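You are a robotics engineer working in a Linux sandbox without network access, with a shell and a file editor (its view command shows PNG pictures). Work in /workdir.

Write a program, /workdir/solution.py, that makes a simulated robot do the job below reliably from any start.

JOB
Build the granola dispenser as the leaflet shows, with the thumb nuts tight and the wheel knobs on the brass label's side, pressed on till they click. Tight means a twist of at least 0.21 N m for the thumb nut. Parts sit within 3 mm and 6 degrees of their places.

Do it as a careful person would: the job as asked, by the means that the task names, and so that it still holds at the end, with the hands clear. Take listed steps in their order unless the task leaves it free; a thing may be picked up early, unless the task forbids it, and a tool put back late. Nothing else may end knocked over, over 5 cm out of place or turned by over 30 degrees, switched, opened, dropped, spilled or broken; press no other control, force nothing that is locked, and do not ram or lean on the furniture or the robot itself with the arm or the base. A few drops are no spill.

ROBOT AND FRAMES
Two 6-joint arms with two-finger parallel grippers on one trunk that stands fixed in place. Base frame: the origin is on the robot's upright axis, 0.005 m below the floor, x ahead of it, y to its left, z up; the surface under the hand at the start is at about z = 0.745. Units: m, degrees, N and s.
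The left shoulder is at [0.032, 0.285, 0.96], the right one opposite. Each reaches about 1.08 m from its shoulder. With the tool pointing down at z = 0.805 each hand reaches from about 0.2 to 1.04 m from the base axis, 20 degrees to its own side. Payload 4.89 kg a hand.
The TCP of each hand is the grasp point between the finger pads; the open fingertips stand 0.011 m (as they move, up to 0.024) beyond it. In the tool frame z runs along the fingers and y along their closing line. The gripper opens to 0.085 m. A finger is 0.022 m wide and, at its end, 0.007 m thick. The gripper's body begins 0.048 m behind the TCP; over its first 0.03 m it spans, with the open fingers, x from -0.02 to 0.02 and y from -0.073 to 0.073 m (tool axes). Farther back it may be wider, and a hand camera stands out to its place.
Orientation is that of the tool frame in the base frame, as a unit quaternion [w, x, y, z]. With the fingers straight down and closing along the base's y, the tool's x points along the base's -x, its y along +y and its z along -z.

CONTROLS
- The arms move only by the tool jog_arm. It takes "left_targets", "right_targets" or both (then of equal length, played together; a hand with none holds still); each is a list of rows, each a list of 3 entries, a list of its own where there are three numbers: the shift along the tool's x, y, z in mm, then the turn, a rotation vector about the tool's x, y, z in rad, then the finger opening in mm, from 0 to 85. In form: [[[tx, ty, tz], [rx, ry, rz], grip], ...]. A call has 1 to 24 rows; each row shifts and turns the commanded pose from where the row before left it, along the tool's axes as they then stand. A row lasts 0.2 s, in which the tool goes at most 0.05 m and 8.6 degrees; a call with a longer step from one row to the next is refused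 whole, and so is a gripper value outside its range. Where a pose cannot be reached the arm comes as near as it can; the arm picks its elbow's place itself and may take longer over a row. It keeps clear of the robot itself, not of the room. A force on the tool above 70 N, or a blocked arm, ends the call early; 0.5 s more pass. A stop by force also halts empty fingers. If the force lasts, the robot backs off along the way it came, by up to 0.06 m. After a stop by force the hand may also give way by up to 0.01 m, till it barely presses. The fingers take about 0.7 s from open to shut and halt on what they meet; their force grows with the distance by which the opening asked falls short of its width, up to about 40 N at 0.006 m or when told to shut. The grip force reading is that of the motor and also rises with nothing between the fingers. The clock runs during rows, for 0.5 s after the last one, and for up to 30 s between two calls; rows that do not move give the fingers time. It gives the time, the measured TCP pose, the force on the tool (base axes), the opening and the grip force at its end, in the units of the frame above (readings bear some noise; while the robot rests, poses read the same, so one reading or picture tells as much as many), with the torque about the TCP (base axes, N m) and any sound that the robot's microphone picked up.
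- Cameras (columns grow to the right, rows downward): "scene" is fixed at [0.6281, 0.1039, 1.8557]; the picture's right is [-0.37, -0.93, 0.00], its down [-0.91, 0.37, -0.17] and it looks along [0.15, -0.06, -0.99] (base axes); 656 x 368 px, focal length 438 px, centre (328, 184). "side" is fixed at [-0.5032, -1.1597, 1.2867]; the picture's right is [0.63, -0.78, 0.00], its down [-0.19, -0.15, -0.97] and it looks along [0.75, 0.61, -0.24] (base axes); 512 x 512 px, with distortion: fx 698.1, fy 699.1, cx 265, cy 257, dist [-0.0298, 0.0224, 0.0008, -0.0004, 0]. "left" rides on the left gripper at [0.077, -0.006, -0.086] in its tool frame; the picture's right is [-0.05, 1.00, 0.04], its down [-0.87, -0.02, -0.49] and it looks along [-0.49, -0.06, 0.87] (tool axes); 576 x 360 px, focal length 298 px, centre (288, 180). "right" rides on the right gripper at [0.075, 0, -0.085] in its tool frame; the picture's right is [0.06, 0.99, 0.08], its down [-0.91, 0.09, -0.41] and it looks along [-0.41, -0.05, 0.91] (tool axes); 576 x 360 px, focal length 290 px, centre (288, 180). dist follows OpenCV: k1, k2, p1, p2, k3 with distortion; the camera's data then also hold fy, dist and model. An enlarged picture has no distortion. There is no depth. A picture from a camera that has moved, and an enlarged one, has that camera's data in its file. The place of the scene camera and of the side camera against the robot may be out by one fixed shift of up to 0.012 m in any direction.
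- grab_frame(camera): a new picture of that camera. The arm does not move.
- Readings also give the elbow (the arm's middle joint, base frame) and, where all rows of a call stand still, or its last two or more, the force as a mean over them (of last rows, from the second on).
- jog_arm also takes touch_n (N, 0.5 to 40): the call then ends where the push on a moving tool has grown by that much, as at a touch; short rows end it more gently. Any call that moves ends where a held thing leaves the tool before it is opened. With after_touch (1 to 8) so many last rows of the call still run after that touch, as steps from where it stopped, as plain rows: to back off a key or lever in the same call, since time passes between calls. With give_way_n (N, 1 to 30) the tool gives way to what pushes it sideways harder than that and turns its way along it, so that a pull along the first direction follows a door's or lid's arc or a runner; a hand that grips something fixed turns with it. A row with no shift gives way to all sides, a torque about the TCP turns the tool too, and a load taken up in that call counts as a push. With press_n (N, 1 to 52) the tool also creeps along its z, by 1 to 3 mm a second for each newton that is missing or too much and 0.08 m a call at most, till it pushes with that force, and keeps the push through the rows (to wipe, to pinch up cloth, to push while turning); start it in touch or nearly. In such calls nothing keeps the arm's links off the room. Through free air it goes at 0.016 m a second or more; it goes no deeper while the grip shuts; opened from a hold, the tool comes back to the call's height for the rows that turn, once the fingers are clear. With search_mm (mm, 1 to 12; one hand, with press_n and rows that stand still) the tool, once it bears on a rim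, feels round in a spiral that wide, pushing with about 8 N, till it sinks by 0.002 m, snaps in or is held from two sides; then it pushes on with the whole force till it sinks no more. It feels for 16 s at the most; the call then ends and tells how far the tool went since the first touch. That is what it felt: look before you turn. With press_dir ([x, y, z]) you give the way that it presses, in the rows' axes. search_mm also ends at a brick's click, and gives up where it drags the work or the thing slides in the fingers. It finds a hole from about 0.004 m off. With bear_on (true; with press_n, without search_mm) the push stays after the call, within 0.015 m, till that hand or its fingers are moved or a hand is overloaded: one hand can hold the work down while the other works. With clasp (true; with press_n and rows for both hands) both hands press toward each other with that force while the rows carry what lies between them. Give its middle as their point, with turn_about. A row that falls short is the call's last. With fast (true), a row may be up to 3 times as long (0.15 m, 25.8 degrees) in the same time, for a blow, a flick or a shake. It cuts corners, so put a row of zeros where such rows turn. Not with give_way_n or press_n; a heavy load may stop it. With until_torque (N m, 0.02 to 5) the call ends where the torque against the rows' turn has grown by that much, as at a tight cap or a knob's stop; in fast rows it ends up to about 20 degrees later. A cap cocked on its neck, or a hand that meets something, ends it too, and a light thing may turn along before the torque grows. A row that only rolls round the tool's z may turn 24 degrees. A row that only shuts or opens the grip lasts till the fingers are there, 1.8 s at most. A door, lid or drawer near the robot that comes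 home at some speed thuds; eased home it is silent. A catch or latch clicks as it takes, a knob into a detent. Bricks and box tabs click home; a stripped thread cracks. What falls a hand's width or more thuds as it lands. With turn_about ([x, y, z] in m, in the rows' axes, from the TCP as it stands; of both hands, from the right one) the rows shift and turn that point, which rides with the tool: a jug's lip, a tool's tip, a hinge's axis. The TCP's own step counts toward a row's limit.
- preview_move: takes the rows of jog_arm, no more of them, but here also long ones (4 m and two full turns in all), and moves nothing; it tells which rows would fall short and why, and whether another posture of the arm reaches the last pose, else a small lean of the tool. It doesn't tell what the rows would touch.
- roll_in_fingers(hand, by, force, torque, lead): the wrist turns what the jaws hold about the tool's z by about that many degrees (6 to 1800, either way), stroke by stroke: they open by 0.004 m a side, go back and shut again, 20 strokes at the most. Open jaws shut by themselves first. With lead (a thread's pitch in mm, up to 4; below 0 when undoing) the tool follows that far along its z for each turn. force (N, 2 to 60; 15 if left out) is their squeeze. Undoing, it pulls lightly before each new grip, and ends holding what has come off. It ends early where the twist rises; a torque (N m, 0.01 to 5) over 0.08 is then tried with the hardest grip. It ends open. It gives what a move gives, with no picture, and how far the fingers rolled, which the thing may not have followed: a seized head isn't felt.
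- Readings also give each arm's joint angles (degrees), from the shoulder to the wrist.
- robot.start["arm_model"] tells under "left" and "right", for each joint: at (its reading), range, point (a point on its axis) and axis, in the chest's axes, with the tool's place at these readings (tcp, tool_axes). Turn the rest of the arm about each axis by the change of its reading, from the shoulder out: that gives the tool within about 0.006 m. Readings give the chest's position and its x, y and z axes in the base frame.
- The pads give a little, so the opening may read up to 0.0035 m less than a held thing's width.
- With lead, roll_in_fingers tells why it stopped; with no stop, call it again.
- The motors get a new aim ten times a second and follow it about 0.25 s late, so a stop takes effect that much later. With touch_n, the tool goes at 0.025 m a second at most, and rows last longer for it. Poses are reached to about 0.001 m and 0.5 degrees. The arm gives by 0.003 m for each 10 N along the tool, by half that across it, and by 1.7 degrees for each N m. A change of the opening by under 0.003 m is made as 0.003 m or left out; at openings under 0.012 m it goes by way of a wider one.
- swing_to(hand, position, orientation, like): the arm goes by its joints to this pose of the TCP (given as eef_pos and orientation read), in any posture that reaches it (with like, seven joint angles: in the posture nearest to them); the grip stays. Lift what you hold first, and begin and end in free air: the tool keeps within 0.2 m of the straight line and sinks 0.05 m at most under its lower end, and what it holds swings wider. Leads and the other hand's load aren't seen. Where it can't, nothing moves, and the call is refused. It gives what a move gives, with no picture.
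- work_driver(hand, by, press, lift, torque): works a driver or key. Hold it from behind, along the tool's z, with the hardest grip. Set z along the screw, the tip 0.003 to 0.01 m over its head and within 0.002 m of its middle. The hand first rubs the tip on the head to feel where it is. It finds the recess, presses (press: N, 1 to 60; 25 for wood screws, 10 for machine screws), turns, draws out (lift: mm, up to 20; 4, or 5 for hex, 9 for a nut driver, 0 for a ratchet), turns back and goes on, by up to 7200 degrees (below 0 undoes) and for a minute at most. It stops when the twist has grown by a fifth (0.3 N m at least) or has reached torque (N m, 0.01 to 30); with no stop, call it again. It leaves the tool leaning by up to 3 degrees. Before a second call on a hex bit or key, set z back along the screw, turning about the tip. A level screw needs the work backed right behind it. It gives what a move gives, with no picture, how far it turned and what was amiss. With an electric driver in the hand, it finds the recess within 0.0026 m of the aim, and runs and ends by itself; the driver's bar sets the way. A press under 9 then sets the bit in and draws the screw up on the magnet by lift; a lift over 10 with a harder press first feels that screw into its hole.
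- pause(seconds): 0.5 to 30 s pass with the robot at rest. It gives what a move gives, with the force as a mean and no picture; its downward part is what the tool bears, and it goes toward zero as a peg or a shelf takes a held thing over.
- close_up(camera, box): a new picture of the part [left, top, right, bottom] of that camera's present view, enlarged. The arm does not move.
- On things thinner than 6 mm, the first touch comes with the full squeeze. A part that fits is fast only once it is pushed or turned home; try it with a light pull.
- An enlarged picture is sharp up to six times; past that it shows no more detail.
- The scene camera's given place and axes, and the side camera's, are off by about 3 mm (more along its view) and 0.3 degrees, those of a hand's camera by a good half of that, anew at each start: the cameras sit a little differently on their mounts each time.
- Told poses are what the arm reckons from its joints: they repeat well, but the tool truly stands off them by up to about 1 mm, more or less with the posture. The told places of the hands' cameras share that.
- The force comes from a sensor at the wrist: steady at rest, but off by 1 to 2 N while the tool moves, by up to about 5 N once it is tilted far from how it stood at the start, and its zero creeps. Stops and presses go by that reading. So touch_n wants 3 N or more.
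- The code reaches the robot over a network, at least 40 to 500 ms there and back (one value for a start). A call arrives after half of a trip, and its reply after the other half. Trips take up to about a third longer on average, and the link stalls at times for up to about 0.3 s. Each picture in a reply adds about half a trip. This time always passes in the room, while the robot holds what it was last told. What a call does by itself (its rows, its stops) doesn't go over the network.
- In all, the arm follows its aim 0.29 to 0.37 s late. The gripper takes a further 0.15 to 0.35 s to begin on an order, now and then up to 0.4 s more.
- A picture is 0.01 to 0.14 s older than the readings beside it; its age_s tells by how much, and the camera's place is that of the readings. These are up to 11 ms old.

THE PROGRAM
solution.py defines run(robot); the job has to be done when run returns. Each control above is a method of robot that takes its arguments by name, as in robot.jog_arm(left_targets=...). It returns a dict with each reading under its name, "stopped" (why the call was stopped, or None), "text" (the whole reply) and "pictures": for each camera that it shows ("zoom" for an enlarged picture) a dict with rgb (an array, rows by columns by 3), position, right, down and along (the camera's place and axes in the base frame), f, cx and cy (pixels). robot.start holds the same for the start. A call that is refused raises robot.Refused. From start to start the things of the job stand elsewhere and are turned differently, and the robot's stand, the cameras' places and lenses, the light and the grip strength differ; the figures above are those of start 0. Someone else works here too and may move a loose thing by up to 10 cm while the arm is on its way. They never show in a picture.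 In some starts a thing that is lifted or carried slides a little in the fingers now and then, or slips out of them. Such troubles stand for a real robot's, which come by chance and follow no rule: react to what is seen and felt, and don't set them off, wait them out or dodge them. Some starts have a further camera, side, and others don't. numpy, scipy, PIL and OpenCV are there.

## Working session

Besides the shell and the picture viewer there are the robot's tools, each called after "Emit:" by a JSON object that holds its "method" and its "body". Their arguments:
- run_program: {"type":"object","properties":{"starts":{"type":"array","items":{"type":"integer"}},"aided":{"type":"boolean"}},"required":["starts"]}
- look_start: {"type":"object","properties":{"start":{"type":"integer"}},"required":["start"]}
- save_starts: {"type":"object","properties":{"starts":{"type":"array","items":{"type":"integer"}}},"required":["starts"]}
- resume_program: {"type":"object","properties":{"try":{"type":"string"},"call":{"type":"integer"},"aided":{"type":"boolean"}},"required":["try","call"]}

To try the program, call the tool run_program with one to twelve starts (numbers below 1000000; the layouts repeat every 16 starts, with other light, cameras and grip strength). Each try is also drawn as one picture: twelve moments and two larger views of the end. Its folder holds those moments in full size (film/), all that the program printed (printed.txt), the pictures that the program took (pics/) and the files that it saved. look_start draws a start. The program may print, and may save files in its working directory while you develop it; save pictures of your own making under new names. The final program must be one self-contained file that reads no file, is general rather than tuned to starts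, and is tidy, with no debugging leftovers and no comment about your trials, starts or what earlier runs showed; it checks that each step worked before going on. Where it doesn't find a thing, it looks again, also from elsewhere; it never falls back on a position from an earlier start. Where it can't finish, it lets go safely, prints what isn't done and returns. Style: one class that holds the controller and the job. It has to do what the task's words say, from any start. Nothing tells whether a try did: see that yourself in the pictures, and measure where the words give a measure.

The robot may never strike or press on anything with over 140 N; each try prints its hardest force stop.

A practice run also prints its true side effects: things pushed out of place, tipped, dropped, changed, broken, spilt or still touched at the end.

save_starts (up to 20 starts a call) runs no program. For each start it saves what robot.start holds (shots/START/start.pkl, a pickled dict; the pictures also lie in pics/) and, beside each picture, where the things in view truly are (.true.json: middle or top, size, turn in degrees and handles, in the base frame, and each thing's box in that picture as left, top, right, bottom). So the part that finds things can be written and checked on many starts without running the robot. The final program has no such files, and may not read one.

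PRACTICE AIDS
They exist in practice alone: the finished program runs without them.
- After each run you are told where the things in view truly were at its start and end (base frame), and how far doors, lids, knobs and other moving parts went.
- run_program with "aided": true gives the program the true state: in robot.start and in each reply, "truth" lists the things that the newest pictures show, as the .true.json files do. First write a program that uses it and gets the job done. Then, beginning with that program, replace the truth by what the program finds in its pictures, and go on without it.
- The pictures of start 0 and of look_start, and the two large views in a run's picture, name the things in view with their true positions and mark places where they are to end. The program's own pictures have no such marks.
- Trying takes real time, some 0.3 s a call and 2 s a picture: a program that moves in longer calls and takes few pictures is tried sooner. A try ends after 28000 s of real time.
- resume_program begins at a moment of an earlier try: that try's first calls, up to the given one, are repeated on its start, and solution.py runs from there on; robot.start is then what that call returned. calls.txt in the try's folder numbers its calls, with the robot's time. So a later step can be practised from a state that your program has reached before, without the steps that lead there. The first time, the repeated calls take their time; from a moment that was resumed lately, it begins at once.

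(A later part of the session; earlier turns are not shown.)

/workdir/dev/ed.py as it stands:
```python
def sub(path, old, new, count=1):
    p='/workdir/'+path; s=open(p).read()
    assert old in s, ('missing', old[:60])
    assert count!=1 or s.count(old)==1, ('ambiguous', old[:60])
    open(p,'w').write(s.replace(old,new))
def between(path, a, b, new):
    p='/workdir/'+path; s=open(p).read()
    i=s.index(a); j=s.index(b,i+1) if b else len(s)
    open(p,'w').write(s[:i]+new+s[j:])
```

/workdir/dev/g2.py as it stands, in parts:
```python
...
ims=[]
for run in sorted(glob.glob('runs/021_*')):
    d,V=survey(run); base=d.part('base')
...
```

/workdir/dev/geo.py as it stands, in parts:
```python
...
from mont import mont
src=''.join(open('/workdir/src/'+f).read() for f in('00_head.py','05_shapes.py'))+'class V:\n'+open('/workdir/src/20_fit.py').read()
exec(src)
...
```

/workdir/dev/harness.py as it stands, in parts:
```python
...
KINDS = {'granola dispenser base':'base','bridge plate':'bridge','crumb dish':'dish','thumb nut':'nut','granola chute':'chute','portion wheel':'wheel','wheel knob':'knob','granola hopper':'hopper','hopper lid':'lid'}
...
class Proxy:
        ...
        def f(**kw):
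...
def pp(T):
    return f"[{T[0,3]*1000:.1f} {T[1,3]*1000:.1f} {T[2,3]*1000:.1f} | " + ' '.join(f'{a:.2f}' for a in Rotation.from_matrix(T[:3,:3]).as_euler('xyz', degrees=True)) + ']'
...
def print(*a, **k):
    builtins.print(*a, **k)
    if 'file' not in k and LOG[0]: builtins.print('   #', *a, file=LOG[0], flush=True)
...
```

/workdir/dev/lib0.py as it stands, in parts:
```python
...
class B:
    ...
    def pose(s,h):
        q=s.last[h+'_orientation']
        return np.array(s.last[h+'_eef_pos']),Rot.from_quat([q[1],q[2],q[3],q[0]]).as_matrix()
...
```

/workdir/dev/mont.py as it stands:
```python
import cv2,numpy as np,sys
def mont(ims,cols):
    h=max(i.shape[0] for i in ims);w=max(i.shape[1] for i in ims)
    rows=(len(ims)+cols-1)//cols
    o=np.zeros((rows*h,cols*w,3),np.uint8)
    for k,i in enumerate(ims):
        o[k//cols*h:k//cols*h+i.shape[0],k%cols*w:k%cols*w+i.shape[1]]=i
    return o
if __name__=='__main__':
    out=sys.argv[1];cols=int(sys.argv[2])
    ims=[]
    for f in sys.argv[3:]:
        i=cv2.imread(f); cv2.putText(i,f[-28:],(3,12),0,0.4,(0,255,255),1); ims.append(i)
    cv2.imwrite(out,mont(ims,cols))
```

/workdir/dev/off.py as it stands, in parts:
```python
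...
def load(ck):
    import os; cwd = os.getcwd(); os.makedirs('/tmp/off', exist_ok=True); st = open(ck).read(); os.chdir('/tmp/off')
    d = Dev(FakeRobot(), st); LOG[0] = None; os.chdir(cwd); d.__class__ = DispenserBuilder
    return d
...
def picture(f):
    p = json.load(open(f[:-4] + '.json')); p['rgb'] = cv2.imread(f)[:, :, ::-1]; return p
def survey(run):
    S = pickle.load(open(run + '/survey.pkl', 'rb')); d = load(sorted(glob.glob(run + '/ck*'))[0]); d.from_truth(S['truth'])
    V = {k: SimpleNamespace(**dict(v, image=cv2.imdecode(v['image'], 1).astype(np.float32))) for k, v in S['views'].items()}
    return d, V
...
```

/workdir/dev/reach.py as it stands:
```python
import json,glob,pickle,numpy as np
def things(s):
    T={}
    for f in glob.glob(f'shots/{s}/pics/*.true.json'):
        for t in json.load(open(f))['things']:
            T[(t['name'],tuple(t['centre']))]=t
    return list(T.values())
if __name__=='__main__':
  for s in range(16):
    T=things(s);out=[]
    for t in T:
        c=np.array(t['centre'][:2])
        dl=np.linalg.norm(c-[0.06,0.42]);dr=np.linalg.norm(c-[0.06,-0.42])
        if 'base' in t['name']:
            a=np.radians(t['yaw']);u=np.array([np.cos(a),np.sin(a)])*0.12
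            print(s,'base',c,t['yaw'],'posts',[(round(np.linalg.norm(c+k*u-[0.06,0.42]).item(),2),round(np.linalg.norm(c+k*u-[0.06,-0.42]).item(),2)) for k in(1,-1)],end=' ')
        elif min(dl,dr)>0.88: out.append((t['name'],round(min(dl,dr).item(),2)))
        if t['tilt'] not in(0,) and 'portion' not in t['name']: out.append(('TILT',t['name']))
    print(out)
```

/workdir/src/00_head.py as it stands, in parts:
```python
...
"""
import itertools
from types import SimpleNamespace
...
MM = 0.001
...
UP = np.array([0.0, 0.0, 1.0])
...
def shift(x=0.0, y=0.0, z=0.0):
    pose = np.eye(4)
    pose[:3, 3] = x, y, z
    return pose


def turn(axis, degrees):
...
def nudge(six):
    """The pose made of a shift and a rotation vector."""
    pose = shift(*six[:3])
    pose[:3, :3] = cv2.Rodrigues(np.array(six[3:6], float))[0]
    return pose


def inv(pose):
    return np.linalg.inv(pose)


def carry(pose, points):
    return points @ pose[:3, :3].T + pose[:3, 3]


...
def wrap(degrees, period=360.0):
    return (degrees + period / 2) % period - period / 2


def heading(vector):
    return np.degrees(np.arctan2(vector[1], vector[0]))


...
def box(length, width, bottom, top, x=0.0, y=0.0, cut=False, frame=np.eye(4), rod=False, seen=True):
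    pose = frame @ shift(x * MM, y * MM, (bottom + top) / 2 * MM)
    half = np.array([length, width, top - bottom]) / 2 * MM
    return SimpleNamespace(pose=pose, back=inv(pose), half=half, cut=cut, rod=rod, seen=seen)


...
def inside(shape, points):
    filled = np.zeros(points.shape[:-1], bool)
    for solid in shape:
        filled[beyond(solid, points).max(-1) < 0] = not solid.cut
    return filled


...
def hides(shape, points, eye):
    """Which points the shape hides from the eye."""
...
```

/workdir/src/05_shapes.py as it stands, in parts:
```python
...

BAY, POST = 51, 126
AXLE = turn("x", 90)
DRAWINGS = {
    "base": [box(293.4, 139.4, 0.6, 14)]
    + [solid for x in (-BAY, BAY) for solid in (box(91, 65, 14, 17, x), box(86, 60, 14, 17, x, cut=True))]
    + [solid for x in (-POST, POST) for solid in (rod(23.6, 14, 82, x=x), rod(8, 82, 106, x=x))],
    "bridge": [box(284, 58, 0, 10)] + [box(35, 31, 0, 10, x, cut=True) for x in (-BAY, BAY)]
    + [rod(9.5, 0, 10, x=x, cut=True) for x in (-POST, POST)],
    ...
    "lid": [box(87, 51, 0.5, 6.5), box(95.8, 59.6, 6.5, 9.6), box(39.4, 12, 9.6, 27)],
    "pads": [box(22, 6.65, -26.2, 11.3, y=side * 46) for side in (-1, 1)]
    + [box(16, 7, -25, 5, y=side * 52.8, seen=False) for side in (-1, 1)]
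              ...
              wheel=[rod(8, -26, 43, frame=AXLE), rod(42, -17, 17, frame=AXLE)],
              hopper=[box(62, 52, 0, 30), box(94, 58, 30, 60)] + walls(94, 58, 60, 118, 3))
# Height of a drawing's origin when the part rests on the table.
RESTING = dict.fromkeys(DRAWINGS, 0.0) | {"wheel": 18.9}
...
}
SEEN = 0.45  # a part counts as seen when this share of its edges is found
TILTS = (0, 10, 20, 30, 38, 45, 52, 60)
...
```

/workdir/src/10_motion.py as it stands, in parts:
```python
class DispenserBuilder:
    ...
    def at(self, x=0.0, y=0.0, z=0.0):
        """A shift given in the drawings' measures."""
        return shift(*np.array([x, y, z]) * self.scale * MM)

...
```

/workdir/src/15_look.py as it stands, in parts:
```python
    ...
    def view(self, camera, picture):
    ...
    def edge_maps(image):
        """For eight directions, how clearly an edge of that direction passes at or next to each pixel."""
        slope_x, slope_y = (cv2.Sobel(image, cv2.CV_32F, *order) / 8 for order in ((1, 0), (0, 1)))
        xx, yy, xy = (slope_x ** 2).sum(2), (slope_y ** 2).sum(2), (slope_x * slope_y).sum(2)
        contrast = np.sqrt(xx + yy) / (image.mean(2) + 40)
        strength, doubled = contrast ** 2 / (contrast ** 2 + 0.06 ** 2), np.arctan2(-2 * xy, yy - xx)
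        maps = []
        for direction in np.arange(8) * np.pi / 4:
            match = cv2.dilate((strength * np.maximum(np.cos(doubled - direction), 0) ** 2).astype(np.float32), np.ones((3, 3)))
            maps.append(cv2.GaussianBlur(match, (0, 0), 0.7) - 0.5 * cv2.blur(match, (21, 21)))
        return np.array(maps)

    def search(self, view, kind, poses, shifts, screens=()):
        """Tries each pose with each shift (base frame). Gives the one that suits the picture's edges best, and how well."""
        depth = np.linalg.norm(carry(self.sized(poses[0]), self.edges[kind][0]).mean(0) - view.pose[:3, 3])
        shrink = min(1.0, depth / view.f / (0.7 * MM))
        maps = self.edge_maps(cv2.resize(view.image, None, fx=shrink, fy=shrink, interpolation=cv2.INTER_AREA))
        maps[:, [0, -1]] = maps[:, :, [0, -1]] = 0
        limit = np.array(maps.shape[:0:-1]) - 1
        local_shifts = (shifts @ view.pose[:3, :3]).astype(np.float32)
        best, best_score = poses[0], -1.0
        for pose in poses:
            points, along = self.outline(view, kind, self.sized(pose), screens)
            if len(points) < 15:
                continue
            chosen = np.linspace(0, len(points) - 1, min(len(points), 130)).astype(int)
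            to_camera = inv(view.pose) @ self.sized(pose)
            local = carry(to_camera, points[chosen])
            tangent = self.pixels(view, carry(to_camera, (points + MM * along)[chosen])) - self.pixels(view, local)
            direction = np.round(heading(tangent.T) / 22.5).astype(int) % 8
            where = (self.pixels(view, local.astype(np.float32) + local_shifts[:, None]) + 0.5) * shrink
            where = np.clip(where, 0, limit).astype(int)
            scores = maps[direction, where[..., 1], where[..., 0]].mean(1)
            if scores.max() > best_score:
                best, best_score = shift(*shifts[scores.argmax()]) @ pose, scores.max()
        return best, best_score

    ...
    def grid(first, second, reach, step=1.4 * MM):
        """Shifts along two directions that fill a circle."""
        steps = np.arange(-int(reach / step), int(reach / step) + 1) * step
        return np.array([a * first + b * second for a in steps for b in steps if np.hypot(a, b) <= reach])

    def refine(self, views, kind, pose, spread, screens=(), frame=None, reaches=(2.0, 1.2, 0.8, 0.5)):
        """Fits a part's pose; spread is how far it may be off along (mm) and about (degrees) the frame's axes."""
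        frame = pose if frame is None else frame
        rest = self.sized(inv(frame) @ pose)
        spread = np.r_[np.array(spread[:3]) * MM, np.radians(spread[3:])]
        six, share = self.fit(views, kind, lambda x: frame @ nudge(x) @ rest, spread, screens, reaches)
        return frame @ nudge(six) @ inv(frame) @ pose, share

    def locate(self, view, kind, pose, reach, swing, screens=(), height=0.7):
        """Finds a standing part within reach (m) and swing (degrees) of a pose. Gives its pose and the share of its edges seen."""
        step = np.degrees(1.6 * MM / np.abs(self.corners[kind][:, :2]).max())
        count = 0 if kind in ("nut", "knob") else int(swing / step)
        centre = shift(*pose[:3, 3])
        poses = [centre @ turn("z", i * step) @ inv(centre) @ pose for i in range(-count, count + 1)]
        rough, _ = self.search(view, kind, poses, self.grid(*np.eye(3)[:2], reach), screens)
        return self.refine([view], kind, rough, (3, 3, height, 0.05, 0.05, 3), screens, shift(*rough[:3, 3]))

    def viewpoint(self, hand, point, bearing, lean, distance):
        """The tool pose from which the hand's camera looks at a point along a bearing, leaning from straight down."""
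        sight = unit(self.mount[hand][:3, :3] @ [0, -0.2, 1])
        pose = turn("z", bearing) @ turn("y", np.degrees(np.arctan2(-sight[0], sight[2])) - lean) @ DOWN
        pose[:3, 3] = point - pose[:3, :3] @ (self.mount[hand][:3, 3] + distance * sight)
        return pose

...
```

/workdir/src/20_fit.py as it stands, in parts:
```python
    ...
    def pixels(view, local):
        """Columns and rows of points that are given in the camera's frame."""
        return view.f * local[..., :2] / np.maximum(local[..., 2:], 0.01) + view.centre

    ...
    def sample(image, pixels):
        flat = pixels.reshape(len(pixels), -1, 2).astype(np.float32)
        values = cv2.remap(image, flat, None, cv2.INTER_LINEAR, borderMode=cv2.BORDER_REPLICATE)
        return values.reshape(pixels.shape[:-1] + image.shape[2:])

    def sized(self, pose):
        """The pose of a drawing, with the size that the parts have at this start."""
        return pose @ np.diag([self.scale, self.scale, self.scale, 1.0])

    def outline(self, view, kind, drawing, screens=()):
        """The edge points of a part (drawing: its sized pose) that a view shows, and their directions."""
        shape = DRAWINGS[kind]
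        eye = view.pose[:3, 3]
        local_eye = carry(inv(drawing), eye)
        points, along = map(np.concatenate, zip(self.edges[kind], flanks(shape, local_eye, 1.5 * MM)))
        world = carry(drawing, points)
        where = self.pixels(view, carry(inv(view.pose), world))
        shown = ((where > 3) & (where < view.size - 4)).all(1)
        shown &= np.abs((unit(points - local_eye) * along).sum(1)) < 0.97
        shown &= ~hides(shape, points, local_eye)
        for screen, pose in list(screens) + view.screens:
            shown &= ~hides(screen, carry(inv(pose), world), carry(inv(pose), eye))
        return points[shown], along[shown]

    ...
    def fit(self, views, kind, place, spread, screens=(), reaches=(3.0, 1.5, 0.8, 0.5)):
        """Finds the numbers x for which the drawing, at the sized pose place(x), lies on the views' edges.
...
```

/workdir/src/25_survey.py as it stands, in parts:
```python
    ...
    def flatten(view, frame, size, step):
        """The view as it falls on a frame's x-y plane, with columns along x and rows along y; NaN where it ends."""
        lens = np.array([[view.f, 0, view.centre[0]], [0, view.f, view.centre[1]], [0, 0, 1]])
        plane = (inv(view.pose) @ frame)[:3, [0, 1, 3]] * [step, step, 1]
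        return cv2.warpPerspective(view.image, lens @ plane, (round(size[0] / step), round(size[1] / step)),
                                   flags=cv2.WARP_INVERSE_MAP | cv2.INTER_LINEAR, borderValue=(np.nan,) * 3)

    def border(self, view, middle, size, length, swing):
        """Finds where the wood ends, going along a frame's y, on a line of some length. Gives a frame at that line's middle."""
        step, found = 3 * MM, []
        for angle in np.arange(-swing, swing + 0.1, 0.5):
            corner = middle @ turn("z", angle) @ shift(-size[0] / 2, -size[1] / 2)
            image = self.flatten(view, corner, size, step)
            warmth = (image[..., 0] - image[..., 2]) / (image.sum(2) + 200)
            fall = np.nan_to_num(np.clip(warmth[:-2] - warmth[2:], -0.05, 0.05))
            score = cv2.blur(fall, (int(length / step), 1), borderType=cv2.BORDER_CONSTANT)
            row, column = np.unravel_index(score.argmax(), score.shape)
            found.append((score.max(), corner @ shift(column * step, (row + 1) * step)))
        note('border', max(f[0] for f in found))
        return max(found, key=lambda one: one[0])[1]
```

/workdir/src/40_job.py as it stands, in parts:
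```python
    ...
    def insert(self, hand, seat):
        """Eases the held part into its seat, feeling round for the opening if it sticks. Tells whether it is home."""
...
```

View /tmp/o.png

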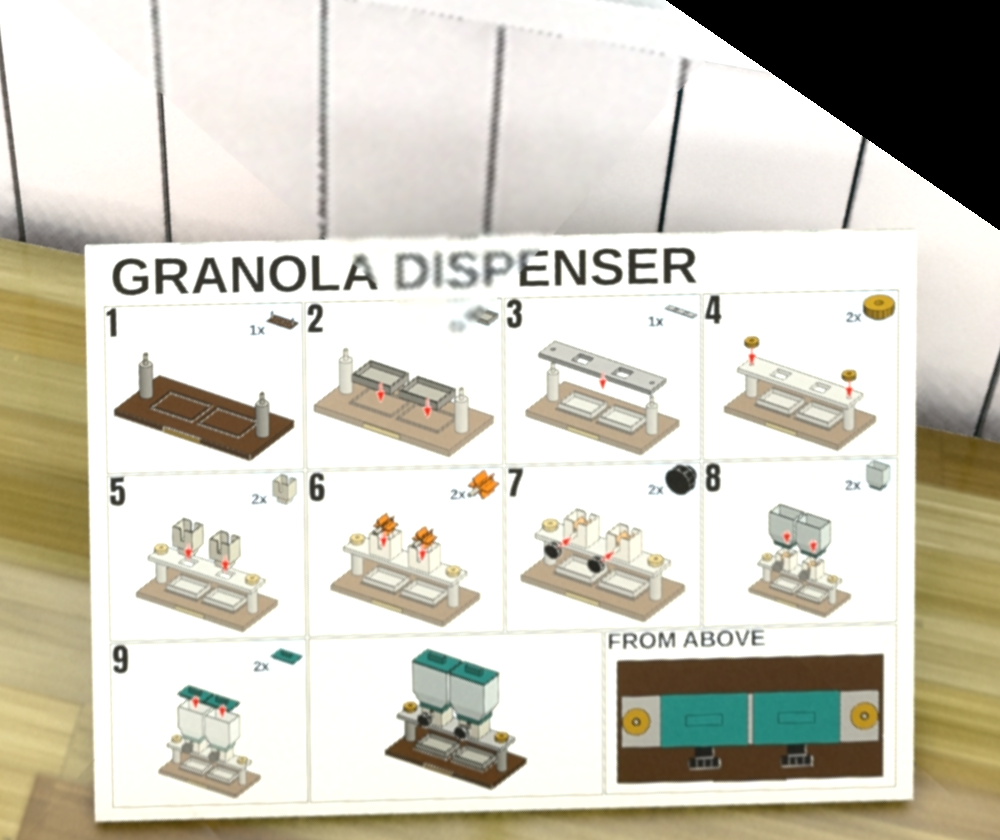

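```bash
cd /workdir && python3 - <<'EOF'
import sys; sys.path.insert(0,'dev')
from ed import *
sub('src/05_shapes.py','''    "pads": [box(22''','''    "table": [box(720, 1318, -0.5, 0)],
    "leaflet": [box(3, 420, 0, 297, 1.5, frame=turn("y", 35)), box(0.5, 136, 11, 75, y=-121, frame=turn("y", 35))],
    "pads": [box(22''')
sub('src/15_look.py','shifts, screens=()):','shifts, screens=(), grain=0.7 * MM):')
sub('src/15_look.py','depth / view.f / (0.7 * MM))','depth / view.f / grain)')
between('src/15_look.py','    def locate(self','    def viewpoint','''    def locate(self, view, kind, pose, reach, swing, screens=(), height=0.7, coarse=1.0):
        """Finds a standing thing within reach (m) and swing (degrees) of a pose. Gives its pose and the share of its edges seen."""
        step = np.degrees(coarse * 1.6 * MM / np.abs(self.corners[kind][:, :2]).max())
        count = 0 if kind in ROUND else int(swing / step)
        centre = shift(*pose[:3, 3])
        poses = [centre @ turn("z", i * step) @ inv(centre) @ pose for i in range(-count, count + 1)]
        shifts = self.grid(*np.eye(3)[:2], reach, coarse * 1.4 * MM)
        rough, _ = self.search(view, kind, poses, shifts, screens, coarse * 0.7 * MM)
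        return self.refine([view], kind, rough, (3 * coarse, 3 * coarse, height, 0.05, 0.05, 3), screens,
                           shift(*rough[:3, 3]), coarse * np.array([2.0, 1.2, 0.8, 0.5]))

''')
sub('src/05_shapes.py','SEEN = 0.45','ROUND = ("nut", "knob")\nSEEN = 0.45')
between('src/25_survey.py','    def border(self',None,'')
EOF
cat > dev/g3.py <<'EOF'
exec(open('/workdir/dev/off.py').read())
from reach import things
d,V=survey('runs/021_start0'); d.lens_error['scene']=np.eye(4); d.scale=1
for s in eval(sys.argv[1]):
    v=d.view('scene',picture(f'shots/{s}/pics/000_scene.png')); t0=time.time()
    d.table=[t for t in things(s) if 'base' in t['name']][0]['foot_top_z'][0]
    T,a=d.locate(v,'table',shift(0.95,0,d.table),0.36,22,coarse=8); t1=time.time()
    L,b=d.locate(v,'leaflet',T@shift(0.1,0.33),0.16,20,coarse=6); t2=time.time()
    x,c=d.fit([v],'leaflet',lambda x:L@nudge(x)@np.diag([1+x[6]]*3+[1]),(.01,.01,.003,.001,.1,.05,.05),reaches=(15,10,6,4,3,3))
    y,e=d.fit([v],'table',lambda x:T@nudge(x)@np.diag([1+x[6],1+x[7],1,1]),(.01,.01,.0003,.0001,.0001,.05,.05,.05),reaches=(15,10,6,4,3,3))
    print(s,pp(T),'%.2f'%a,'%.3f %.3f'%tuple(y[6:]),pp(inv(T)@L@nudge(x)),'%.2f %.2f %.3f'%(b,c,x[6]),round(t1-t0),round(t2-t1))
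EOF
python3 dev/g3.py "range(16)"
```

```text
0 [868.2 -126.7 745.1 | -0.00 -0.00 -14.40] 0.59 0.004 -0.007 [184.8 265.1 -0.1 | -0.01 -2.83 1.99] 0.53 0.80 -0.027 1 0
1 [975.7 -8.6 740.9 | -0.00 0.00 -6.30] 0.45 -0.003 -0.006 [71.1 259.0 0.3 | -0.00 -0.53 14.93] 0.43 0.81 -0.018 1 0
2 [914.3 178.3 742.9 | 0.00 0.01 11.74] 0.52 -0.005 -0.007 [78.9 406.9 -0.1 | 0.00 2.09 1.94] 0.72 0.77 -0.006 1 0
3 [980.9 -302.1 733.4 | 0.00 -0.01 -12.42] 0.57 -0.012 0.003 [101.2 325.6 0.0 | -0.01 4.49 0.73] 0.77 0.72 -0.002 1 0
4 [976.7 -153.3 735.9 | 0.00 0.01 -5.58] 0.58 -0.004 -0.006 [44.7 291.6 -0.2 | -0.00 -3.29 -3.33] 0.61 0.68 -0.026 1 0
5 [932.2 55.7 732.9 | -0.00 0.00 9.29] 0.54 -0.001 -0.005 [89.5 307.7 -0.2 | -0.01 3.58 4.36] 0.71 0.71 -0.010 1 0
6 [937.1 1.9 750.1 | 0.00 -0.00 0.97] 0.80 0.004 0.004 [79.3 389.3 -0.3 | -0.06 -3.89 0.31] 0.53 0.90 -0.032 1 0
7 [931.7 169.5 747.4 | -0.00 0.00 14.50] 0.80 -0.003 -0.002 [95.7 316.9 0.0 | 0.01 0.80 2.08] 0.70 0.69 0.005 1 0
8 [948.3 20.4 744.8 | 0.00 0.00 -5.09] 0.51 -0.001 -0.005 [98.2 392.8 -0.2 | -0.01 -3.40 -6.24] 0.69 0.87 -0.020 1 0
9 [769.0 258.0 730.0 | -0.00 0.00 15.66] 0.30 -0.008 -0.000 [52.3 168.9 -0.0 | -0.01 -0.56 1.65] 0.40 0.51 0.009 1 0
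10 [954.4 31.9 733.0 | -0.00 -0.01 7.47] 0.70 0.006 -0.001 [104.8 336.7 0.1 | 0.08 -4.19 -4.75] 0.63 0.88 0.010 1 0
11 [937.4 131.1 731.1 | 0.00 0.00 8.71] 0.59 0.001 -0.006 [104.7 415.7 0.1 | 0.05 -3.64 0.96] 0.49 0.72 0.004 1 0
12 [884.6 -135.6 729.5 | 0.01 0.00 -3.78] 0.53 0.004 -0.003 [164.6 359.0 0.1 | 0.01 -0.72 0.28] 0.71 0.80 0.004 1 0
13 [953.1 188.0 739.0 | -0.00 -0.01 13.10] 0.51 -0.000 -0.008 [108.5 330.1 0.0 | -0.01 -2.32 -2.80] 0.89 0.90 0.003 1 0
14 [931.3 141.7 733.0 | 0.00 -0.00 6.16] 0.69 -0.012 -0.007 [107.9 356.0 -0.0 | 0.00 -0.11 -0.09] 0.73 0.73 -0.004 1 0
15 [1162.2 -136.1 738.2 | -0.00 0.04 -8.96] 0.50 -0.002 -0.007 [79.2 235.6 -0.1 | 0.00 0.74 0.12] 0.36 0.36 0.007 1 0
```

```bash
cd /workdir && python3 - <<'EOF'
import sys; sys.path.insert(0,'dev')
from ed import *
sub('src/05_shapes.py','''    "table": [box(720, 1318, -0.5, 0)],\n''','')
sub('src/05_shapes.py','''BAY, POST = 51, 126''','''TABLE_SIZE = np.array([0.72, 1.318])
BAY, POST = 51, 126''')
open('src/25_survey.py','a').write('''    def find_top(self, view):
        """The frame at the middle of the table's top, from where its front and sides stand out against the floor."""
        step, found = 5 * MM, []
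        rim = np.pad(np.ones((TABLE_SIZE[::-1] / step).round().astype(int), np.float32), 5)
        rim -= cv2.GaussianBlur(rim, (9, 9), 0)
        rim[:, -20:] = 0
        for angle in np.arange(-30, 30.1, 0.5):
            corner = shift(0.95, 0, self.table) @ turn("z", angle) @ shift(-0.7, -1.2)
            image = self.flatten(view, corner, (1.4, 2.4), step)
            wood = np.log(np.maximum(2 * image[..., 0] - image[..., 2], 0) + 30)
            steps = np.nan_to_num(np.clip(wood - cv2.GaussianBlur(wood, (9, 9), 0), -0.15, 0.15))
            _, score, _, place = cv2.minMaxLoc(cv2.filter2D(steps, -1, rim, borderType=cv2.BORDER_CONSTANT))
            found.append((score, corner @ shift(*np.multiply(place, step))))
        return max(found, key=lambda one: one[0])[1]
''')
EOF
cat > dev/g3.py <<'EOF'
exec(open('/workdir/dev/off.py').read())
from reach import things
d,V=survey('runs/021_start0'); d.lens_error['scene']=np.eye(4); d.scale=0.99
for s in sorted(range(40),key=lambda s:s%16):
    v=d.view('scene',picture(f'shots/{s}/pics/000_scene.png')); t0=time.time()
    d.table=0.74
    T=d.find_top(v); t1=time.time()
    L,b=max((d.locate(v,'leaflet',T@shift(0.09,0.33)@turn('y',lean),0.15,20,coarse=6,height=5) for lean in (-4,0,4)),key=lambda r:r[1]); t2=time.time()
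    print(s,pp(T).replace('0.00 0.00',''),pp(inv(T)@L),'%.2f'%b,round(t1-t0),round(t2-t1))
EOF
python3 dev/g3.py
```

```text
0 [935.6 -135.7 740.0 |  -14.50] [119.5 259.8 -2.2 | 0.00 -0.00 1.86] 0.73 1 0
16 [936.8 -130.9 740.0 |  -14.50] [128.6 260.4 -8.8 | -0.00 -4.00 1.65] 0.91 1 0
32 [936.8 -130.9 740.0 |  -14.50] [126.5 255.3 -12.1 | 0.00 -4.01 1.76] 0.92 1 0
1 [984.4 -8.3 740.0 |  -5.50] [81.1 259.8 -11.7 | 0.00 -4.00 14.28] 0.85 1 0
17 [984.3 -8.6 740.0 |  -6.00] [80.3 262.3 -9.4 | -0.00 -4.00 14.85] 0.84 1 0
33 [979.4 -7.9 740.0 |  -5.50] [84.7 259.0 -12.7 | 0.00 -4.00 14.62] 0.85 1 1
2 [915.1 171.5 740.0 |  11.50] [103.9 406.7 -9.0 | 0.00 -4.01 2.86] 0.75 1 1
18 [931.1 185.1 740.0 |  12.00] [107.3 410.9 -8.9 | -0.00 -4.01 2.00] 0.88 1 0
34 [923.9 178.4 740.0 |  11.50] [101.3 415.4 -7.2 | -0.01 -4.00 2.15] 0.85 1 0
3 [993.5 -300.6 740.0 |  -12.00] [88.6 315.3 0.6 | 0.00 -4.00 0.32] 0.75 1 0
19 [983.4 -287.4 740.0 |  -11.50] [96.3 311.4 -0.9 | -0.00 -0.00 0.00] 0.82 1 1
35 [980.9 -287.7 740.0 |  -12.00] [82.7 311.5 0.1 | -0.00 4.00 0.99] 0.77 1 0
4 [979.6 -148.9 740.0 |  -6.00] [38.3 290.1 0.0 | 0.00 4.00 -2.99] 0.72 1 0
20 [965.7 -137.4 740.0 |  -6.00] [46.3 304.7 -0.9 | -0.00 -0.00 -3.51] 0.76 1 0
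36 [965.5 -152.2 740.0 |  -5.50] [23.4 305.0 -1.5 | 0.00 -0.00 -3.49] 0.56 1 1
5 [865.8 467.6 740.0 |  9.00] [60.4 290.6 0.2 | 0.00 -4.00 5.77] 0.56 1 1
21 [928.6 67.4 740.0 |  9.50] [113.3 304.3 -15.2 | -0.01 -4.01 4.04] 0.87 1 1
37 [932.7 73.1 740.0 |  9.50] [89.6 295.6 0.8 | -0.00 -0.00 5.42] 0.67 1 1
6 [940.0 -0.2 740.0 |  1.00] [86.0 402.4 -11.6 | -0.01 -4.00 0.18] 0.88 1 1
22 [930.0 -0.3 740.0 |  1.00] [81.9 396.9 -8.7 | -0.00 -4.01 -0.21] 0.77 1 1
38 [945.0 -0.1 740.0 |  1.00] [85.7 392.7 -0.8 | -0.00 4.00 0.30] 0.63 1 1
7 [931.6 170.8 740.0 |  14.50] [95.2 312.6 -6.0 | -0.00 -4.00 -0.47] 0.72 1 1
23 [940.2 157.6 740.0 |  14.50] [81.1 313.9 12.0 | -0.00 0.01 -0.20] 0.72 1 0
39 [938.5 178.1 740.0 |  15.00] [80.9 306.3 -1.7 | -0.00 -0.00 -0.57] 0.69 1 0
8 [952.4 24.9 740.0 |  -5.50] [96.7 391.3 -5.8 | -0.01 -4.00 -5.86] 0.87 1 0
24 [946.3 15.4 740.0 |  -5.00] [102.9 396.0 -8.3 | -0.01 -4.00 -6.29] 0.91 1 0
9 [970.8 322.1 740.0 |  12.50] [114.7 327.5 -0.1 | -0.00 -0.00 0.33] 0.64 1 0
25 [962.6 335.7 740.0 |  12.50] [97.7 318.5 -0.8 | 0.00 -4.00 0.66] 0.69 1 1
10 [961.2 31.6 740.0 |  7.00] [94.4 332.1 7.6 | 0.00 -4.00 -3.87] 0.87 1 0
26 [948.4 50.2 740.0 |  7.50] [96.3 315.9 3.6 | 0.00 -4.00 -4.56] 0.91 1 0
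11 [940.7 130.1 740.0 |  8.50] [105.4 418.3 -1.3 | -0.00 4.00 1.90] 0.61 1 1
27 [948.6 111.0 740.0 |  8.50] [116.8 415.9 -23.2 | -0.00 -4.01 0.63] 0.64 1 0
12 [928.7 -143.8 740.0 |  -4.50] [110.4 363.3 1.6 | 0.00 -0.00 0.95] 0.71 1 0
28 [926.0 -113.5 740.0 |  -4.50] [99.9 342.5 18.4 | 0.00 -3.99 1.17] 0.82 1 0
13 [950.0 200.1 740.0 |  13.00] [107.7 315.2 2.7 | -0.00 -4.00 -2.61] 0.88 1 0
29 [944.5 194.1 740.0 |  13.50] [127.8 326.1 -1.8 | 0.00 -4.00 -2.34] 0.77 1 1
14 [933.3 159.1 740.0 |  6.00] [99.9 338.6 -0.4 | 0.00 -0.00 0.11] 0.72 1 1
30 [928.6 143.5 740.0 |  6.50] [90.8 347.9 1.1 | 0.00 4.00 2.80] 0.60 1 0
15 [949.2 -101.1 740.0 |  -9.00] [65.7 380.6 -2.6 | -0.00 -4.00 9.02] 0.69 1 1
31 [964.8 -98.5 740.0 |  -9.00] [52.6 377.4 -1.2 | -0.00 -0.00 8.59] 0.61 1 1
```

```bash
cd /workdir && python3 - <<'EOF'
import sys; sys.path.insert(0,'dev')
from ed import *
sub('src/05_shapes.py','''TABLE_SIZE = np.array([0.72, 1.318])\n''','')
sub('src/05_shapes.py','turn("y", 35)','EASEL',2)
sub('src/05_shapes.py','AXLE = turn("x", 90)','AXLE, EASEL = turn("x", 90), turn("y", 31)')
between('src/25_survey.py','    def find_top',None,'')
EOF
cat > dev/g3.py <<'EOF'
exec(open('/workdir/dev/off.py').read())
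d,V=survey('runs/021_start0'); d.lens_error['scene']=np.eye(4); d.scale=0.985
for l in range(16):
  for s in range(l,40,16):
    v=d.view('scene',picture(f'shots/{s}/pics/000_scene.png')); t0=time.time()
    L,b=d.locate(v,'leaflet',shift(1.05,0.25,0.74),0.55,35,coarse=10,height=10)
    L,c=d.locate(v,'leaflet',L,0.02,3,coarse=4,height=10)
    print(s,(L[:3,3]*1000).astype(int),int(heading(L[:3,0])),'%.2f %.2f'%(b,c),end=' | ')
  print(round(time.time()-t0,1))
EOF
python3 dev/g3.py
```

```text
0 [592 369 751] -15 0.70 0.55 | 16 [1124   88  734] -12 0.90 0.91 | 32 [1124   85  727] -12 0.89 0.83 | 0.6
1 [1088  242  732] 8 0.92 0.83 | 17 [1090  243  733] 8 0.82 0.85 | 33 [1086  242  731] 9 0.92 0.82 | 0.6
2 [941 597 718] 13 0.86 0.84 | 18 [949 608 734] 14 0.83 0.87 | 34 [944 608 724] 14 0.87 0.87 | 0.6
3 [874 -52 746] -5 0.49 0.41 | 19 [1124   -2  738] -11 0.76 0.72 | 35 [1090   -6  755] -5 0.71 0.56 | 0.6
4 [1065  140  703] -8 0.87 0.91 | 20 [1057  160  712] -9 0.88 0.91 | 36 [1046  139  711] -9 0.88 0.86 | 0.6
5 [998 381 717] 13 0.87 0.87 | 21 [991 385 724] 13 0.87 0.88 | 37 [996 391 720] 13 0.88 0.89 | 0.6
6 [1019  402  729] 1 0.90 0.90 | 22 [1012  399  720] 1 0.90 0.91 | 38 [1019  390  717] 1 0.82 0.82 | 0.6
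7 [957 493 747] 18 0.45 0.54 | 23 [943 481 721] 14 0.61 0.64 | 39 [951 497 731] 14 0.63 0.71 | 0.6
8 [1084  403  737] -11 0.89 0.88 | 24 [1082  399  733] -11 0.91 0.90 | 0.6
9 [1031  671  703] 13 0.85 0.83 | 25 [1020  694  697] 13 0.92 0.92 | 0.6
10 [1014  369  760] 2 0.87 0.88 | 26 [999 374 750] 2 0.89 0.92 | 0.6
11 [985 558 715] 9 0.87 0.87 | 27 [1005  538  712] 9 0.82 0.86 | 0.6
12 [1079  207  738] -3 0.65 0.62 | 28 [1047  219  768] -3 0.90 0.84 | 0.6
13 [983 529 755] 10 0.88 0.89 | 29 [979 527 759] 12 0.72 0.73 | 0.6
14 [982 510 772] 6 0.68 0.67 | 30 [967 478 741] 19 0.50 0.47 | 0.6
15 [1105  279  694] 0 0.79 0.89 | 31 [1115  280  699] 0 0.88 0.88 | 0.6
```

```bash
cd /workdir && python3 - <<'EOF'
import sys; sys.path.insert(0,'dev')
from ed import *
between('src/05_shapes.py','    "leaflet": [box','    "pads"','''    # The leaflet's lowest part, with its picture of the dispenser from above.
    "leaflet": [box(1, 420, 0, 100, 0.5, frame=EASEL), box(9, 440, 90, 110, cut=True, seen=False, frame=EASEL),
                box(0.6, 136, 11, 75, y=-124, frame=EASEL), box(1.2, 90, 30, 57, y=-124, frame=EASEL)],
''')
sub('src/20_fit.py','drawing, screens=()):','drawing, screens=(), margin=0.0):')
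sub('src/20_fit.py','((where > 3) & (where < view.size - 4))','((where > 3 - margin) & (where < view.size - 4 + margin))')
sub('src/15_look.py','self.outline(view, kind, self.sized(pose), screens)','self.outline(view, kind, self.sized(pose), screens, shifts.max() * view.f / depth)')
EOF
sed -i 's/0.55,35,coarse=10,height=10/0.55,35,coarse=6,height=5/; s/coarse=4,height=10/coarse=3,height=5/' dev/g3.py; python3 dev/g3.py
```

```text
0 [1115   83  739] -12 0.87 0.88 | 16 [1124   87  735] -12 0.97 0.97 | 32 [1120   86  735] -12 0.99 1.00 | 2.2
1 [1087  242  736] 9 1.00 1.00 | 17 [1087  241  739] 8 0.89 0.91 | 33 [1085  241  734] 9 1.00 1.00 | 2.2
2 [932 593 739] 13 0.77 0.78 | 18 [947 605 741] 14 0.95 0.95 | 34 [940 600 736] 14 0.95 0.98 | 2.2
3 [1144  -17  740] -11 0.65 0.46 | 19 [1125   -2  740] -10 0.37 0.78 | 35 [1125   -8  739] -11 0.67 0.41 | 2.1
4 [1049  136  737] -8 0.65 0.68 | 20 [1042  153  739] -9 0.63 0.58 | 36 [1035  142  738] -9 0.73 0.75 | 2.2
5 [989 372 739] 13 0.88 0.88 | 21 [986 379 737] 13 0.99 1.00 | 37 [988 381 737] 13 0.86 0.92 | 2.3
6 [1015  396  737] 1 1.00 1.00 | 22 [1004  392  737] 1 1.00 1.00 | 38 [1014  387  738] 1 0.85 0.84 | 2.3
7 [943 493 739] 14 0.73 0.75 | 23 [943 478 740] 14 0.79 0.79 | 39 [949 496 739] 14 0.66 0.67 | 2.3
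8 [1084  403  738] -11 1.00 1.00 | 24 [1078  395  739] -11 0.95 0.95 | 2.1
9 [1012  664  738] 12 0.63 0.65 | 25 [1003  672  738] 12 0.82 0.93 | 2.1
10 [1015  372  741] 2 0.88 0.88 | 26 [1001  374  747] 3 0.86 0.87 | 2.2
11 [985 554 739] 9 0.76 0.79 | 27 [994 535 740] 9 0.63 0.62 | 2.2
12 [1067  209  743] -3 0.59 0.77 | 28 [1058  217  742] -3 0.71 0.74 | 2.1
13 [985 529 741] 10 0.79 0.80 | 29 [982 539 741] 11 0.68 0.32 | 2.1
14 [985 511 740] 6 0.66 0.16 | 30 [981 514 743] 7 0.64 0.65 | 2.1
15 [1085  259  738] 0 0.86 0.51 | 31 [1096  259  738] 0 0.76 0.52 | 2.1
```

```bash
cd /workdir && python3 - <<'EOF'
import sys; sys.path.insert(0,'dev')
from ed import *
sub('src/05_shapes.py','''              hopper=[box(62, 52''','''              leaflet=[box(120, 450, 0, 310, 55, frame=turn("y", 27)), box(180, 450, 0, 30, 95)],
              hopper=[box(62, 52''')
sub('src/05_shapes.py','''ROUND = (''','''AREA, AREA_SIZE = shift(0.46, -0.9), (0.76, 1.8)  # where parts are looked for
ROUND = (''')
sub('src/15_look.py','''            match = cv2.dilate((strength * np.maximum(np.cos(doubled - direction), 0) ** 2).astype(np.float32), np.ones((3, 3)))
''','''            match = np.nan_to_num(strength * np.maximum(np.cos(doubled - np.float32(direction)), 0) ** 2)
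            match = cv2.dilate(match, np.ones((3, 3)))
''')
open('src/25_survey.py','a').write('''    def candidates(self, kind, maps_at):
        """The poses in the work area at which a part's upper edges suit the edge maps best."""
        points, along = self.edges[kind]
        shown = ~hides(DRAWINGS[kind], points, 100 * UP) & (np.abs(along[:, 2]) < 0.9)
        shown &= ~inside(DRAWINGS[kind], points + 0.3 * MM * np.array([(1, 1, 3), (1, -1, 3), (-1, 1, 3), (-1, -1, 3)])[:, None]).any(0)
        chosen = np.flatnonzero(shown)[np.linspace(0, shown.sum() - 1, 90).astype(int)]
        points, along = carry(self.sized(self.at(z=RESTING[kind])), points[chosen]), along[chosen]
        levels, lengthwise = np.round(points[:, 2] / (5 * MM)) * 5 * MM, np.abs(along[:, 0]) > np.abs(along[:, 1])
        rows, columns = maps_at(levels[0]).shape[1:]
        best, turns = np.zeros((rows, columns), np.float32), np.zeros((rows, columns))
        step = np.degrees(3 * MM / np.abs(points[:, :2]).max())
        for angle in [0] if kind in ROUND else np.arange(0, 360 if kind == "wheel" else 180, step):
            offsets = np.round(carry(turn("z", angle), points)[:, :2] / CELL).astype(int)
            directions = np.round((heading(along.T) + angle) / 22.5).astype(int) % 8
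            sums = np.zeros((2, rows + 200, columns + 200), np.float32)
            for (x, y), level, direction, group in zip(100 - offsets, levels, directions, lengthwise):
                sums[int(group), y:y + rows, x:x + columns] += maps_at(level)[direction]
            score = np.minimum(sums[0] / int((~lengthwise).sum()), sums[1] / int(lengthwise.sum()))[100:-100, 100:-100]
            turns[score > best], best = angle, np.maximum(best, score)
        for _ in range(8):
            _, score, _, (column, row) = cv2.minMaxLoc(best)
            cv2.circle(best, (column, row), int(0.02 / CELL), 0, -1)
            yield score, AREA @ shift(column * CELL, row * CELL, self.table) @ turn("z", turns[row, column]) @ self.at(z=RESTING[kind])
''')
sub('src/05_shapes.py','''AREA, AREA_SIZE = shift(0.46, -0.9), (0.76, 1.8)  # where parts are looked for''','''AREA, AREA_SIZE, CELL = shift(0.46, -0.9), (0.76, 1.8), 2 * MM  # where parts are looked for, and how finely''')
sub('src/00_head.py','import itertools','import functools\nimport itertools')
EOF
cat > dev/g4.py <<'EOF'
exec(open('/workdir/dev/off.py').read())
R={}
for run in sorted(glob.glob('runs/021_*'))[int(sys.argv[1])::2]:
    d,V=survey(run); v=V['scene']; true=d.things; d.things=[]; t0=time.time()
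    zt=d.table; d.table,d.scale=0.74,0.967
    maps_at=functools.lru_cache(None)(lambda h: d.edge_maps(d.flatten(v,AREA@shift(z=d.table+h),AREA_SIZE,CELL/2))[:,::2,::2].copy())
    out=[]
    for kind in KINDS.values():
        for sc,p in d.candidates(kind,maps_at):
            q,sh=d.locate(v,kind,p,0.003,0,height=3)
            near=min(true,key=lambda t:np.linalg.norm((t.pose-q)[:2,3])); dist=np.linalg.norm((near.pose-q)[:2,3])
            da=0 if kind in ROUND else abs(wrap(heading(q[:3,0])-heading(near.pose[:3,0]),360 if kind=='wheel' else 180))
            out.append((kind,sc,sh,q,near.kind if dist<0.1 else '-',dist,near.kind==kind and dist<0.022 and da<10))
    R[run]=out; print(run,time.time()-t0,flush=True)
pickle.dump(R,open(f'/tmp/c{sys.argv[1]}.pkl','wb'))
EOF
(OMP_NUM_THREADS=1 python3 dev/g4.py 0 & OMP_NUM_THREADS=1 python3 dev/g4.py 1; wait) | tail -3
cat > dev/g5.py <<'EOF'
import pickle
R={**pickle.load(open('/tmp/c0.pkl','rb')),**pickle.load(open('/tmp/c1.pkl','rb'))}
for kind in 'base bridge dish nut chute wheel knob hopper lid'.split():
    T=sorted((round(c[1],2),round(float(c[2]),2),r[14:]) for r in R for c in R[r] if c[0]==kind and c[6])
    F=sorted(((round(c[1],2),round(float(c[2]),2),c[4],int(c[5]*1000),r[14:]) for r in R for c in R[r] if c[0]==kind and not c[6]),reverse=True)
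    print(kind,len(T),'true',T[:4],T[-1][0],'minshare',min(t[1] for t in T)); print('    false',F[:6]); print('    free',[f for f in F if f[2]=='-'][:3])
EOF
python3 dev/g5.py | tr -d "'"
```

```text
runs/021_start7 50.38812518119812
runs/021_start8 49.003692388534546
runs/021_start9 47.80811429023743
base 12 true [(0.38, 0.53, 8), (0.41, 0.54, 10), (0.43, 0.49, 0), (0.51, 0.75, 19)] 0.63 minshare 0.49
    false [(0.3, 0.47, -, 102, 6), (0.3, 0.42, base, 32, 2), (0.29, 0.5, base, 47, 6), (0.29, 0.42, base, 29, 6), (0.29, 0.39, base, 40, 5), (0.29, 0.33, base, 34, 5)]
    free [(0.3, 0.47, -, 102, 6), (0.26, 0.38, -, 195, 2), (0.25, 0.41, -, 159, 7)]
bridge 12 true [(0.38, 0.4, 8), (0.4, 0.31, 10), (0.46, 0.27, 0), (0.53, 0.32, 13)] 0.73 minshare 0.27
    false [(0.35, 0.45, -, 232, 30), (0.34, 0.43, -, 140, 2), (0.34, 0.4, -, 209, 2), (0.34, 0.39, -, 165, 13), (0.33, 0.51, -, 257, 2), (0.33, 0.44, -, 252, 6)]
    free [(0.35, 0.45, -, 232, 30), (0.34, 0.43, -, 140, 2), (0.34, 0.4, -, 209, 2)]
dish 24 true [(0.5, 0.92, 9), (0.51, 0.92, 9), (0.53, 0.92, 5), (0.56, 0.63, 19)] 0.66 minshare 0.34
    false [(0.53, 0.52, hopper, 18, 10), (0.51, 0.74, base, 45, 8), (0.51, 0.57, base, 39, 13), (0.51, 0.34, hopper, 51, 30), (0.5, 0.56, base, 51, 0), (0.5, 0.26, hopper, 16, 30)]
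    free [(0.44, 0.42, -, 211, 19), (0.44, 0.39, -, 148, 0), (0.43, 0.57, -, 138, 2)]
nut 24 true [(0.62, 0.92, 9), (0.63, 0.83, 6), (0.63, 0.89, 1), (0.65, 0.86, 6)] 0.74 minshare 0.63
    false [(0.58, 0.5, -, 139, 19), (0.54, 0.45, -, 122, 19), (0.53, 0.43, -, 134, 5), (0.52, 0.35, nut, 84, 2), (0.52, 0.25, -, 164, 6), (0.5, 0.48, base, 99, 9)]
    free [(0.58, 0.5, -, 139, 19), (0.54, 0.45, -, 122, 19), (0.53, 0.43, -, 134, 5)]
chute 24 true [(0.45, 0.93, 6), (0.46, 0.5, 8), (0.46, 0.86, 9), (0.46, 0.89, 7)] 0.61 minshare 0.45
    false [(0.49, 0.38, hopper, 13, 19), (0.45, 0.35, hopper, 11, 10), (0.45, 0.34, hopper, 10, 13), (0.43, 0.44, hopper, 6, 8), (0.43, 0.38, hopper, 37, 8), (0.4, 0.48, hopper, 10, 30)]
    free [(0.37, 0.32, -, 190, 13), (0.36, 0.23, -, 222, 19), (0.35, 0.37, -, 227, 6)]
wheel 23 true [(0.39, 0.76, 9), (0.43, 0.69, 5), (0.45, 0.69, 19), (0.47, 0.73, 9)] 0.58 minshare 0.54
    false [(0.53, 0.29, bridge, 43, 30), (0.52, 0.45, bridge, 48, 13), (0.52, 0.4, bridge, 56, 30), (0.51, 0.45, bridge, 52, 13), (0.51, 0.28, bridge, 38, 8), (0.51, 0.26, bridge, 56, 8)]
    free [(0.43, 0.59, -, 223, 30), (0.43, 0.41, -, 160, 13), (0.42, 0.42, -, 151, 1)]
knob 24 true [(0.67, 0.42, 8), (0.73, 0.52, 8), (0.73, 0.93, 9), (0.74, 0.64, 0)] 0.79 minshare 0.41
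    false [(0.62, 0.52, nut, 13, 5), (0.62, 0.46, nut, 14, 9), (0.62, 0.32, nut, 14, 5), (0.61, 0.45, nut, 15, 1), (0.61, 0.35, nut, 9, 1), (0.6, 0.55, nut, 6, 30)]
    free [(0.47, 0.48, -, 430, 7), (0.47, 0.46, -, 229, 7), (0.46, 0.62, -, 235, 2)]
hopper 24 true [(0.42, 0.9, 9), (0.43, 0.86, 5), (0.44, 0.59, 8), (0.46, 0.57, 13)] 0.61 minshare 0.4
    false [(0.48, 0.47, lid, 35, 2), (0.47, 0.25, lid, 21, 30), (0.47, 0.22, lid, 54, 5), (0.47, 0.22, lid, 41, 9), (0.46, 0.39, lid, 43, 19), (0.45, 0.46, wheel, 38, 1)]
    free [(0.38, 0.43, -, 164, 13), (0.37, 0.41, -, 331, 8), (0.36, 0.4, -, 131, 19)]
lid 24 true [(0.53, 0.44, 10), (0.56, 0.28, 8), (0.59, 0.39, 8), (0.62, 0.41, 13)] 0.7 minshare 0.28
    false [(0.51, 0.61, hopper, 73, 6), (0.5, 0.6, hopper, 12, 10), (0.5, 0.4, hopper, 48, 8), (0.49, 0.46, hopper, 53, 30), (0.47, 0.61, hopper, 38, 10), (0.46, 0.57, hopper, 63, 6)]
    free [(0.43, 0.55, -, 176, 5), (0.42, 0.3, -, 140, 9), (0.41, 0.44, -, 149, 8)]
```

```bash
cd /workdir && cat > dev/g6.py <<'EOF'
exec(open('/workdir/dev/off.py').read())
from reach import things
PR=dict(base=(100,55,14),bridge=(100,22,10),dish=(20,10,3),nut=(7,7,15),chute=(25,20,72),wheel=(8,10,8),knob=(7,7,24),hopper=(27,22,13),lid=(35,22,9.6))
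d,V=survey('runs/021_start0'); d.lens_error['scene']=np.eye(4)
C={k:[] for k in PR}
def go(d,v,s):
    for t in d.things:
        P=np.array([(a*PR[t.kind][0],b*PR[t.kind][1],PR[t.kind][2]) for a in (-1,0,1) for b in (-1,0,1) if a or b])*MM
        u=d.pixels(v,carry(inv(v.pose)@d.sized(t.pose),P))
        if not ((u>20)&(u<v.size-20)).all(): continue
        lo=np.maximum(u.min(0)-130,0).astype(int); hi=(u.max(0)+130).astype(int)
        w=SimpleNamespace(**v.__dict__); w.image=v.image[lo[1]:hi[1],lo[0]:hi[0]].copy(); w.centre=v.centre-lo; w.size=np.array(w.image.shape[1::-1])
        q,sh=d.locate(w,t.kind,t.pose,0.016,0)
        if sh<0.55: continue
        c=np.median(d.sample(v.image,d.pixels(v,carry(inv(v.pose)@d.sized(q),P))),0)
        C[t.kind].append(((c[0]-c[2])/(c.sum()+30),(c[1]-c[0])/(c.sum()+30),c.mean(),s))
for run in glob.glob('runs/021_*'):
    d,V=survey(run)
    for c in ('scene','left','right'): go(d,V[c],int(run[14:]))
for k,c in C.items():
    c=np.array(c); print(k,len(c),*[f'{n} {np.percentile(c[:,i],[0,5,50,95,100])}' for i,n in enumerate(('warm','green','light'))])
EOF
time python3 dev/g6.py
```

```text
base 26 warm [0.06 0.09 0.19 0.32 0.35] green [-0.19 -0.17 -0.1  -0.05 -0.05] light [ 52.82  55.25  71.45 100.88 106.27]
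bridge 14 warm [-0.01 -0.01  0.02  0.05  0.06] green [-0.04 -0.02 -0.    0.02  0.03] light [171.78 177.52 216.65 250.74 254.79]
dish 47 warm [-0.01 -0.01  0.04  0.09  0.11] green [-0.04 -0.03 -0.    0.02  0.02] light [ 70.66  78.44 131.22 234.44 254.79]
nut 45 warm [0.14 0.17 0.42 0.5  0.53] green [-0.17 -0.15 -0.1  -0.05 -0.03] light [ 62.05  75.72 115.94 188.62 204.47]
chute 46 warm [0.01 0.01 0.06 0.1  0.12] green [-0.07 -0.04 -0.01  0.01  0.02] light [166.   169.75 197.35 233.77 250.22]
wheel 48 warm [0.3  0.33 0.48 0.6  0.63] green [-0.36 -0.33 -0.25 -0.18 -0.18] light [ 88.12  92.51 111.49 152.89 167.86]
knob 50 warm [-0.02 -0.01  0.05  0.15  0.18] green [-0.07 -0.07 -0.01  0.02  0.02] light [25.06 30.25 44.29 63.67 70.73]
hopper 53 warm [-0.19 -0.12 -0.    0.06  0.1 ] green [-0.    0.01  0.06  0.19  0.27] light [ 80.81  86.29 103.02 132.11 152.88]
lid 40 warm [-0.26 -0.24 -0.16 -0.09 -0.09] green [0.13 0.16 0.23 0.3  0.3 ] light [ 92.28  94.2  118.91 142.81 161.64]
real	0m14.405s
user	0m14.352s
sys	0m0.338s
```

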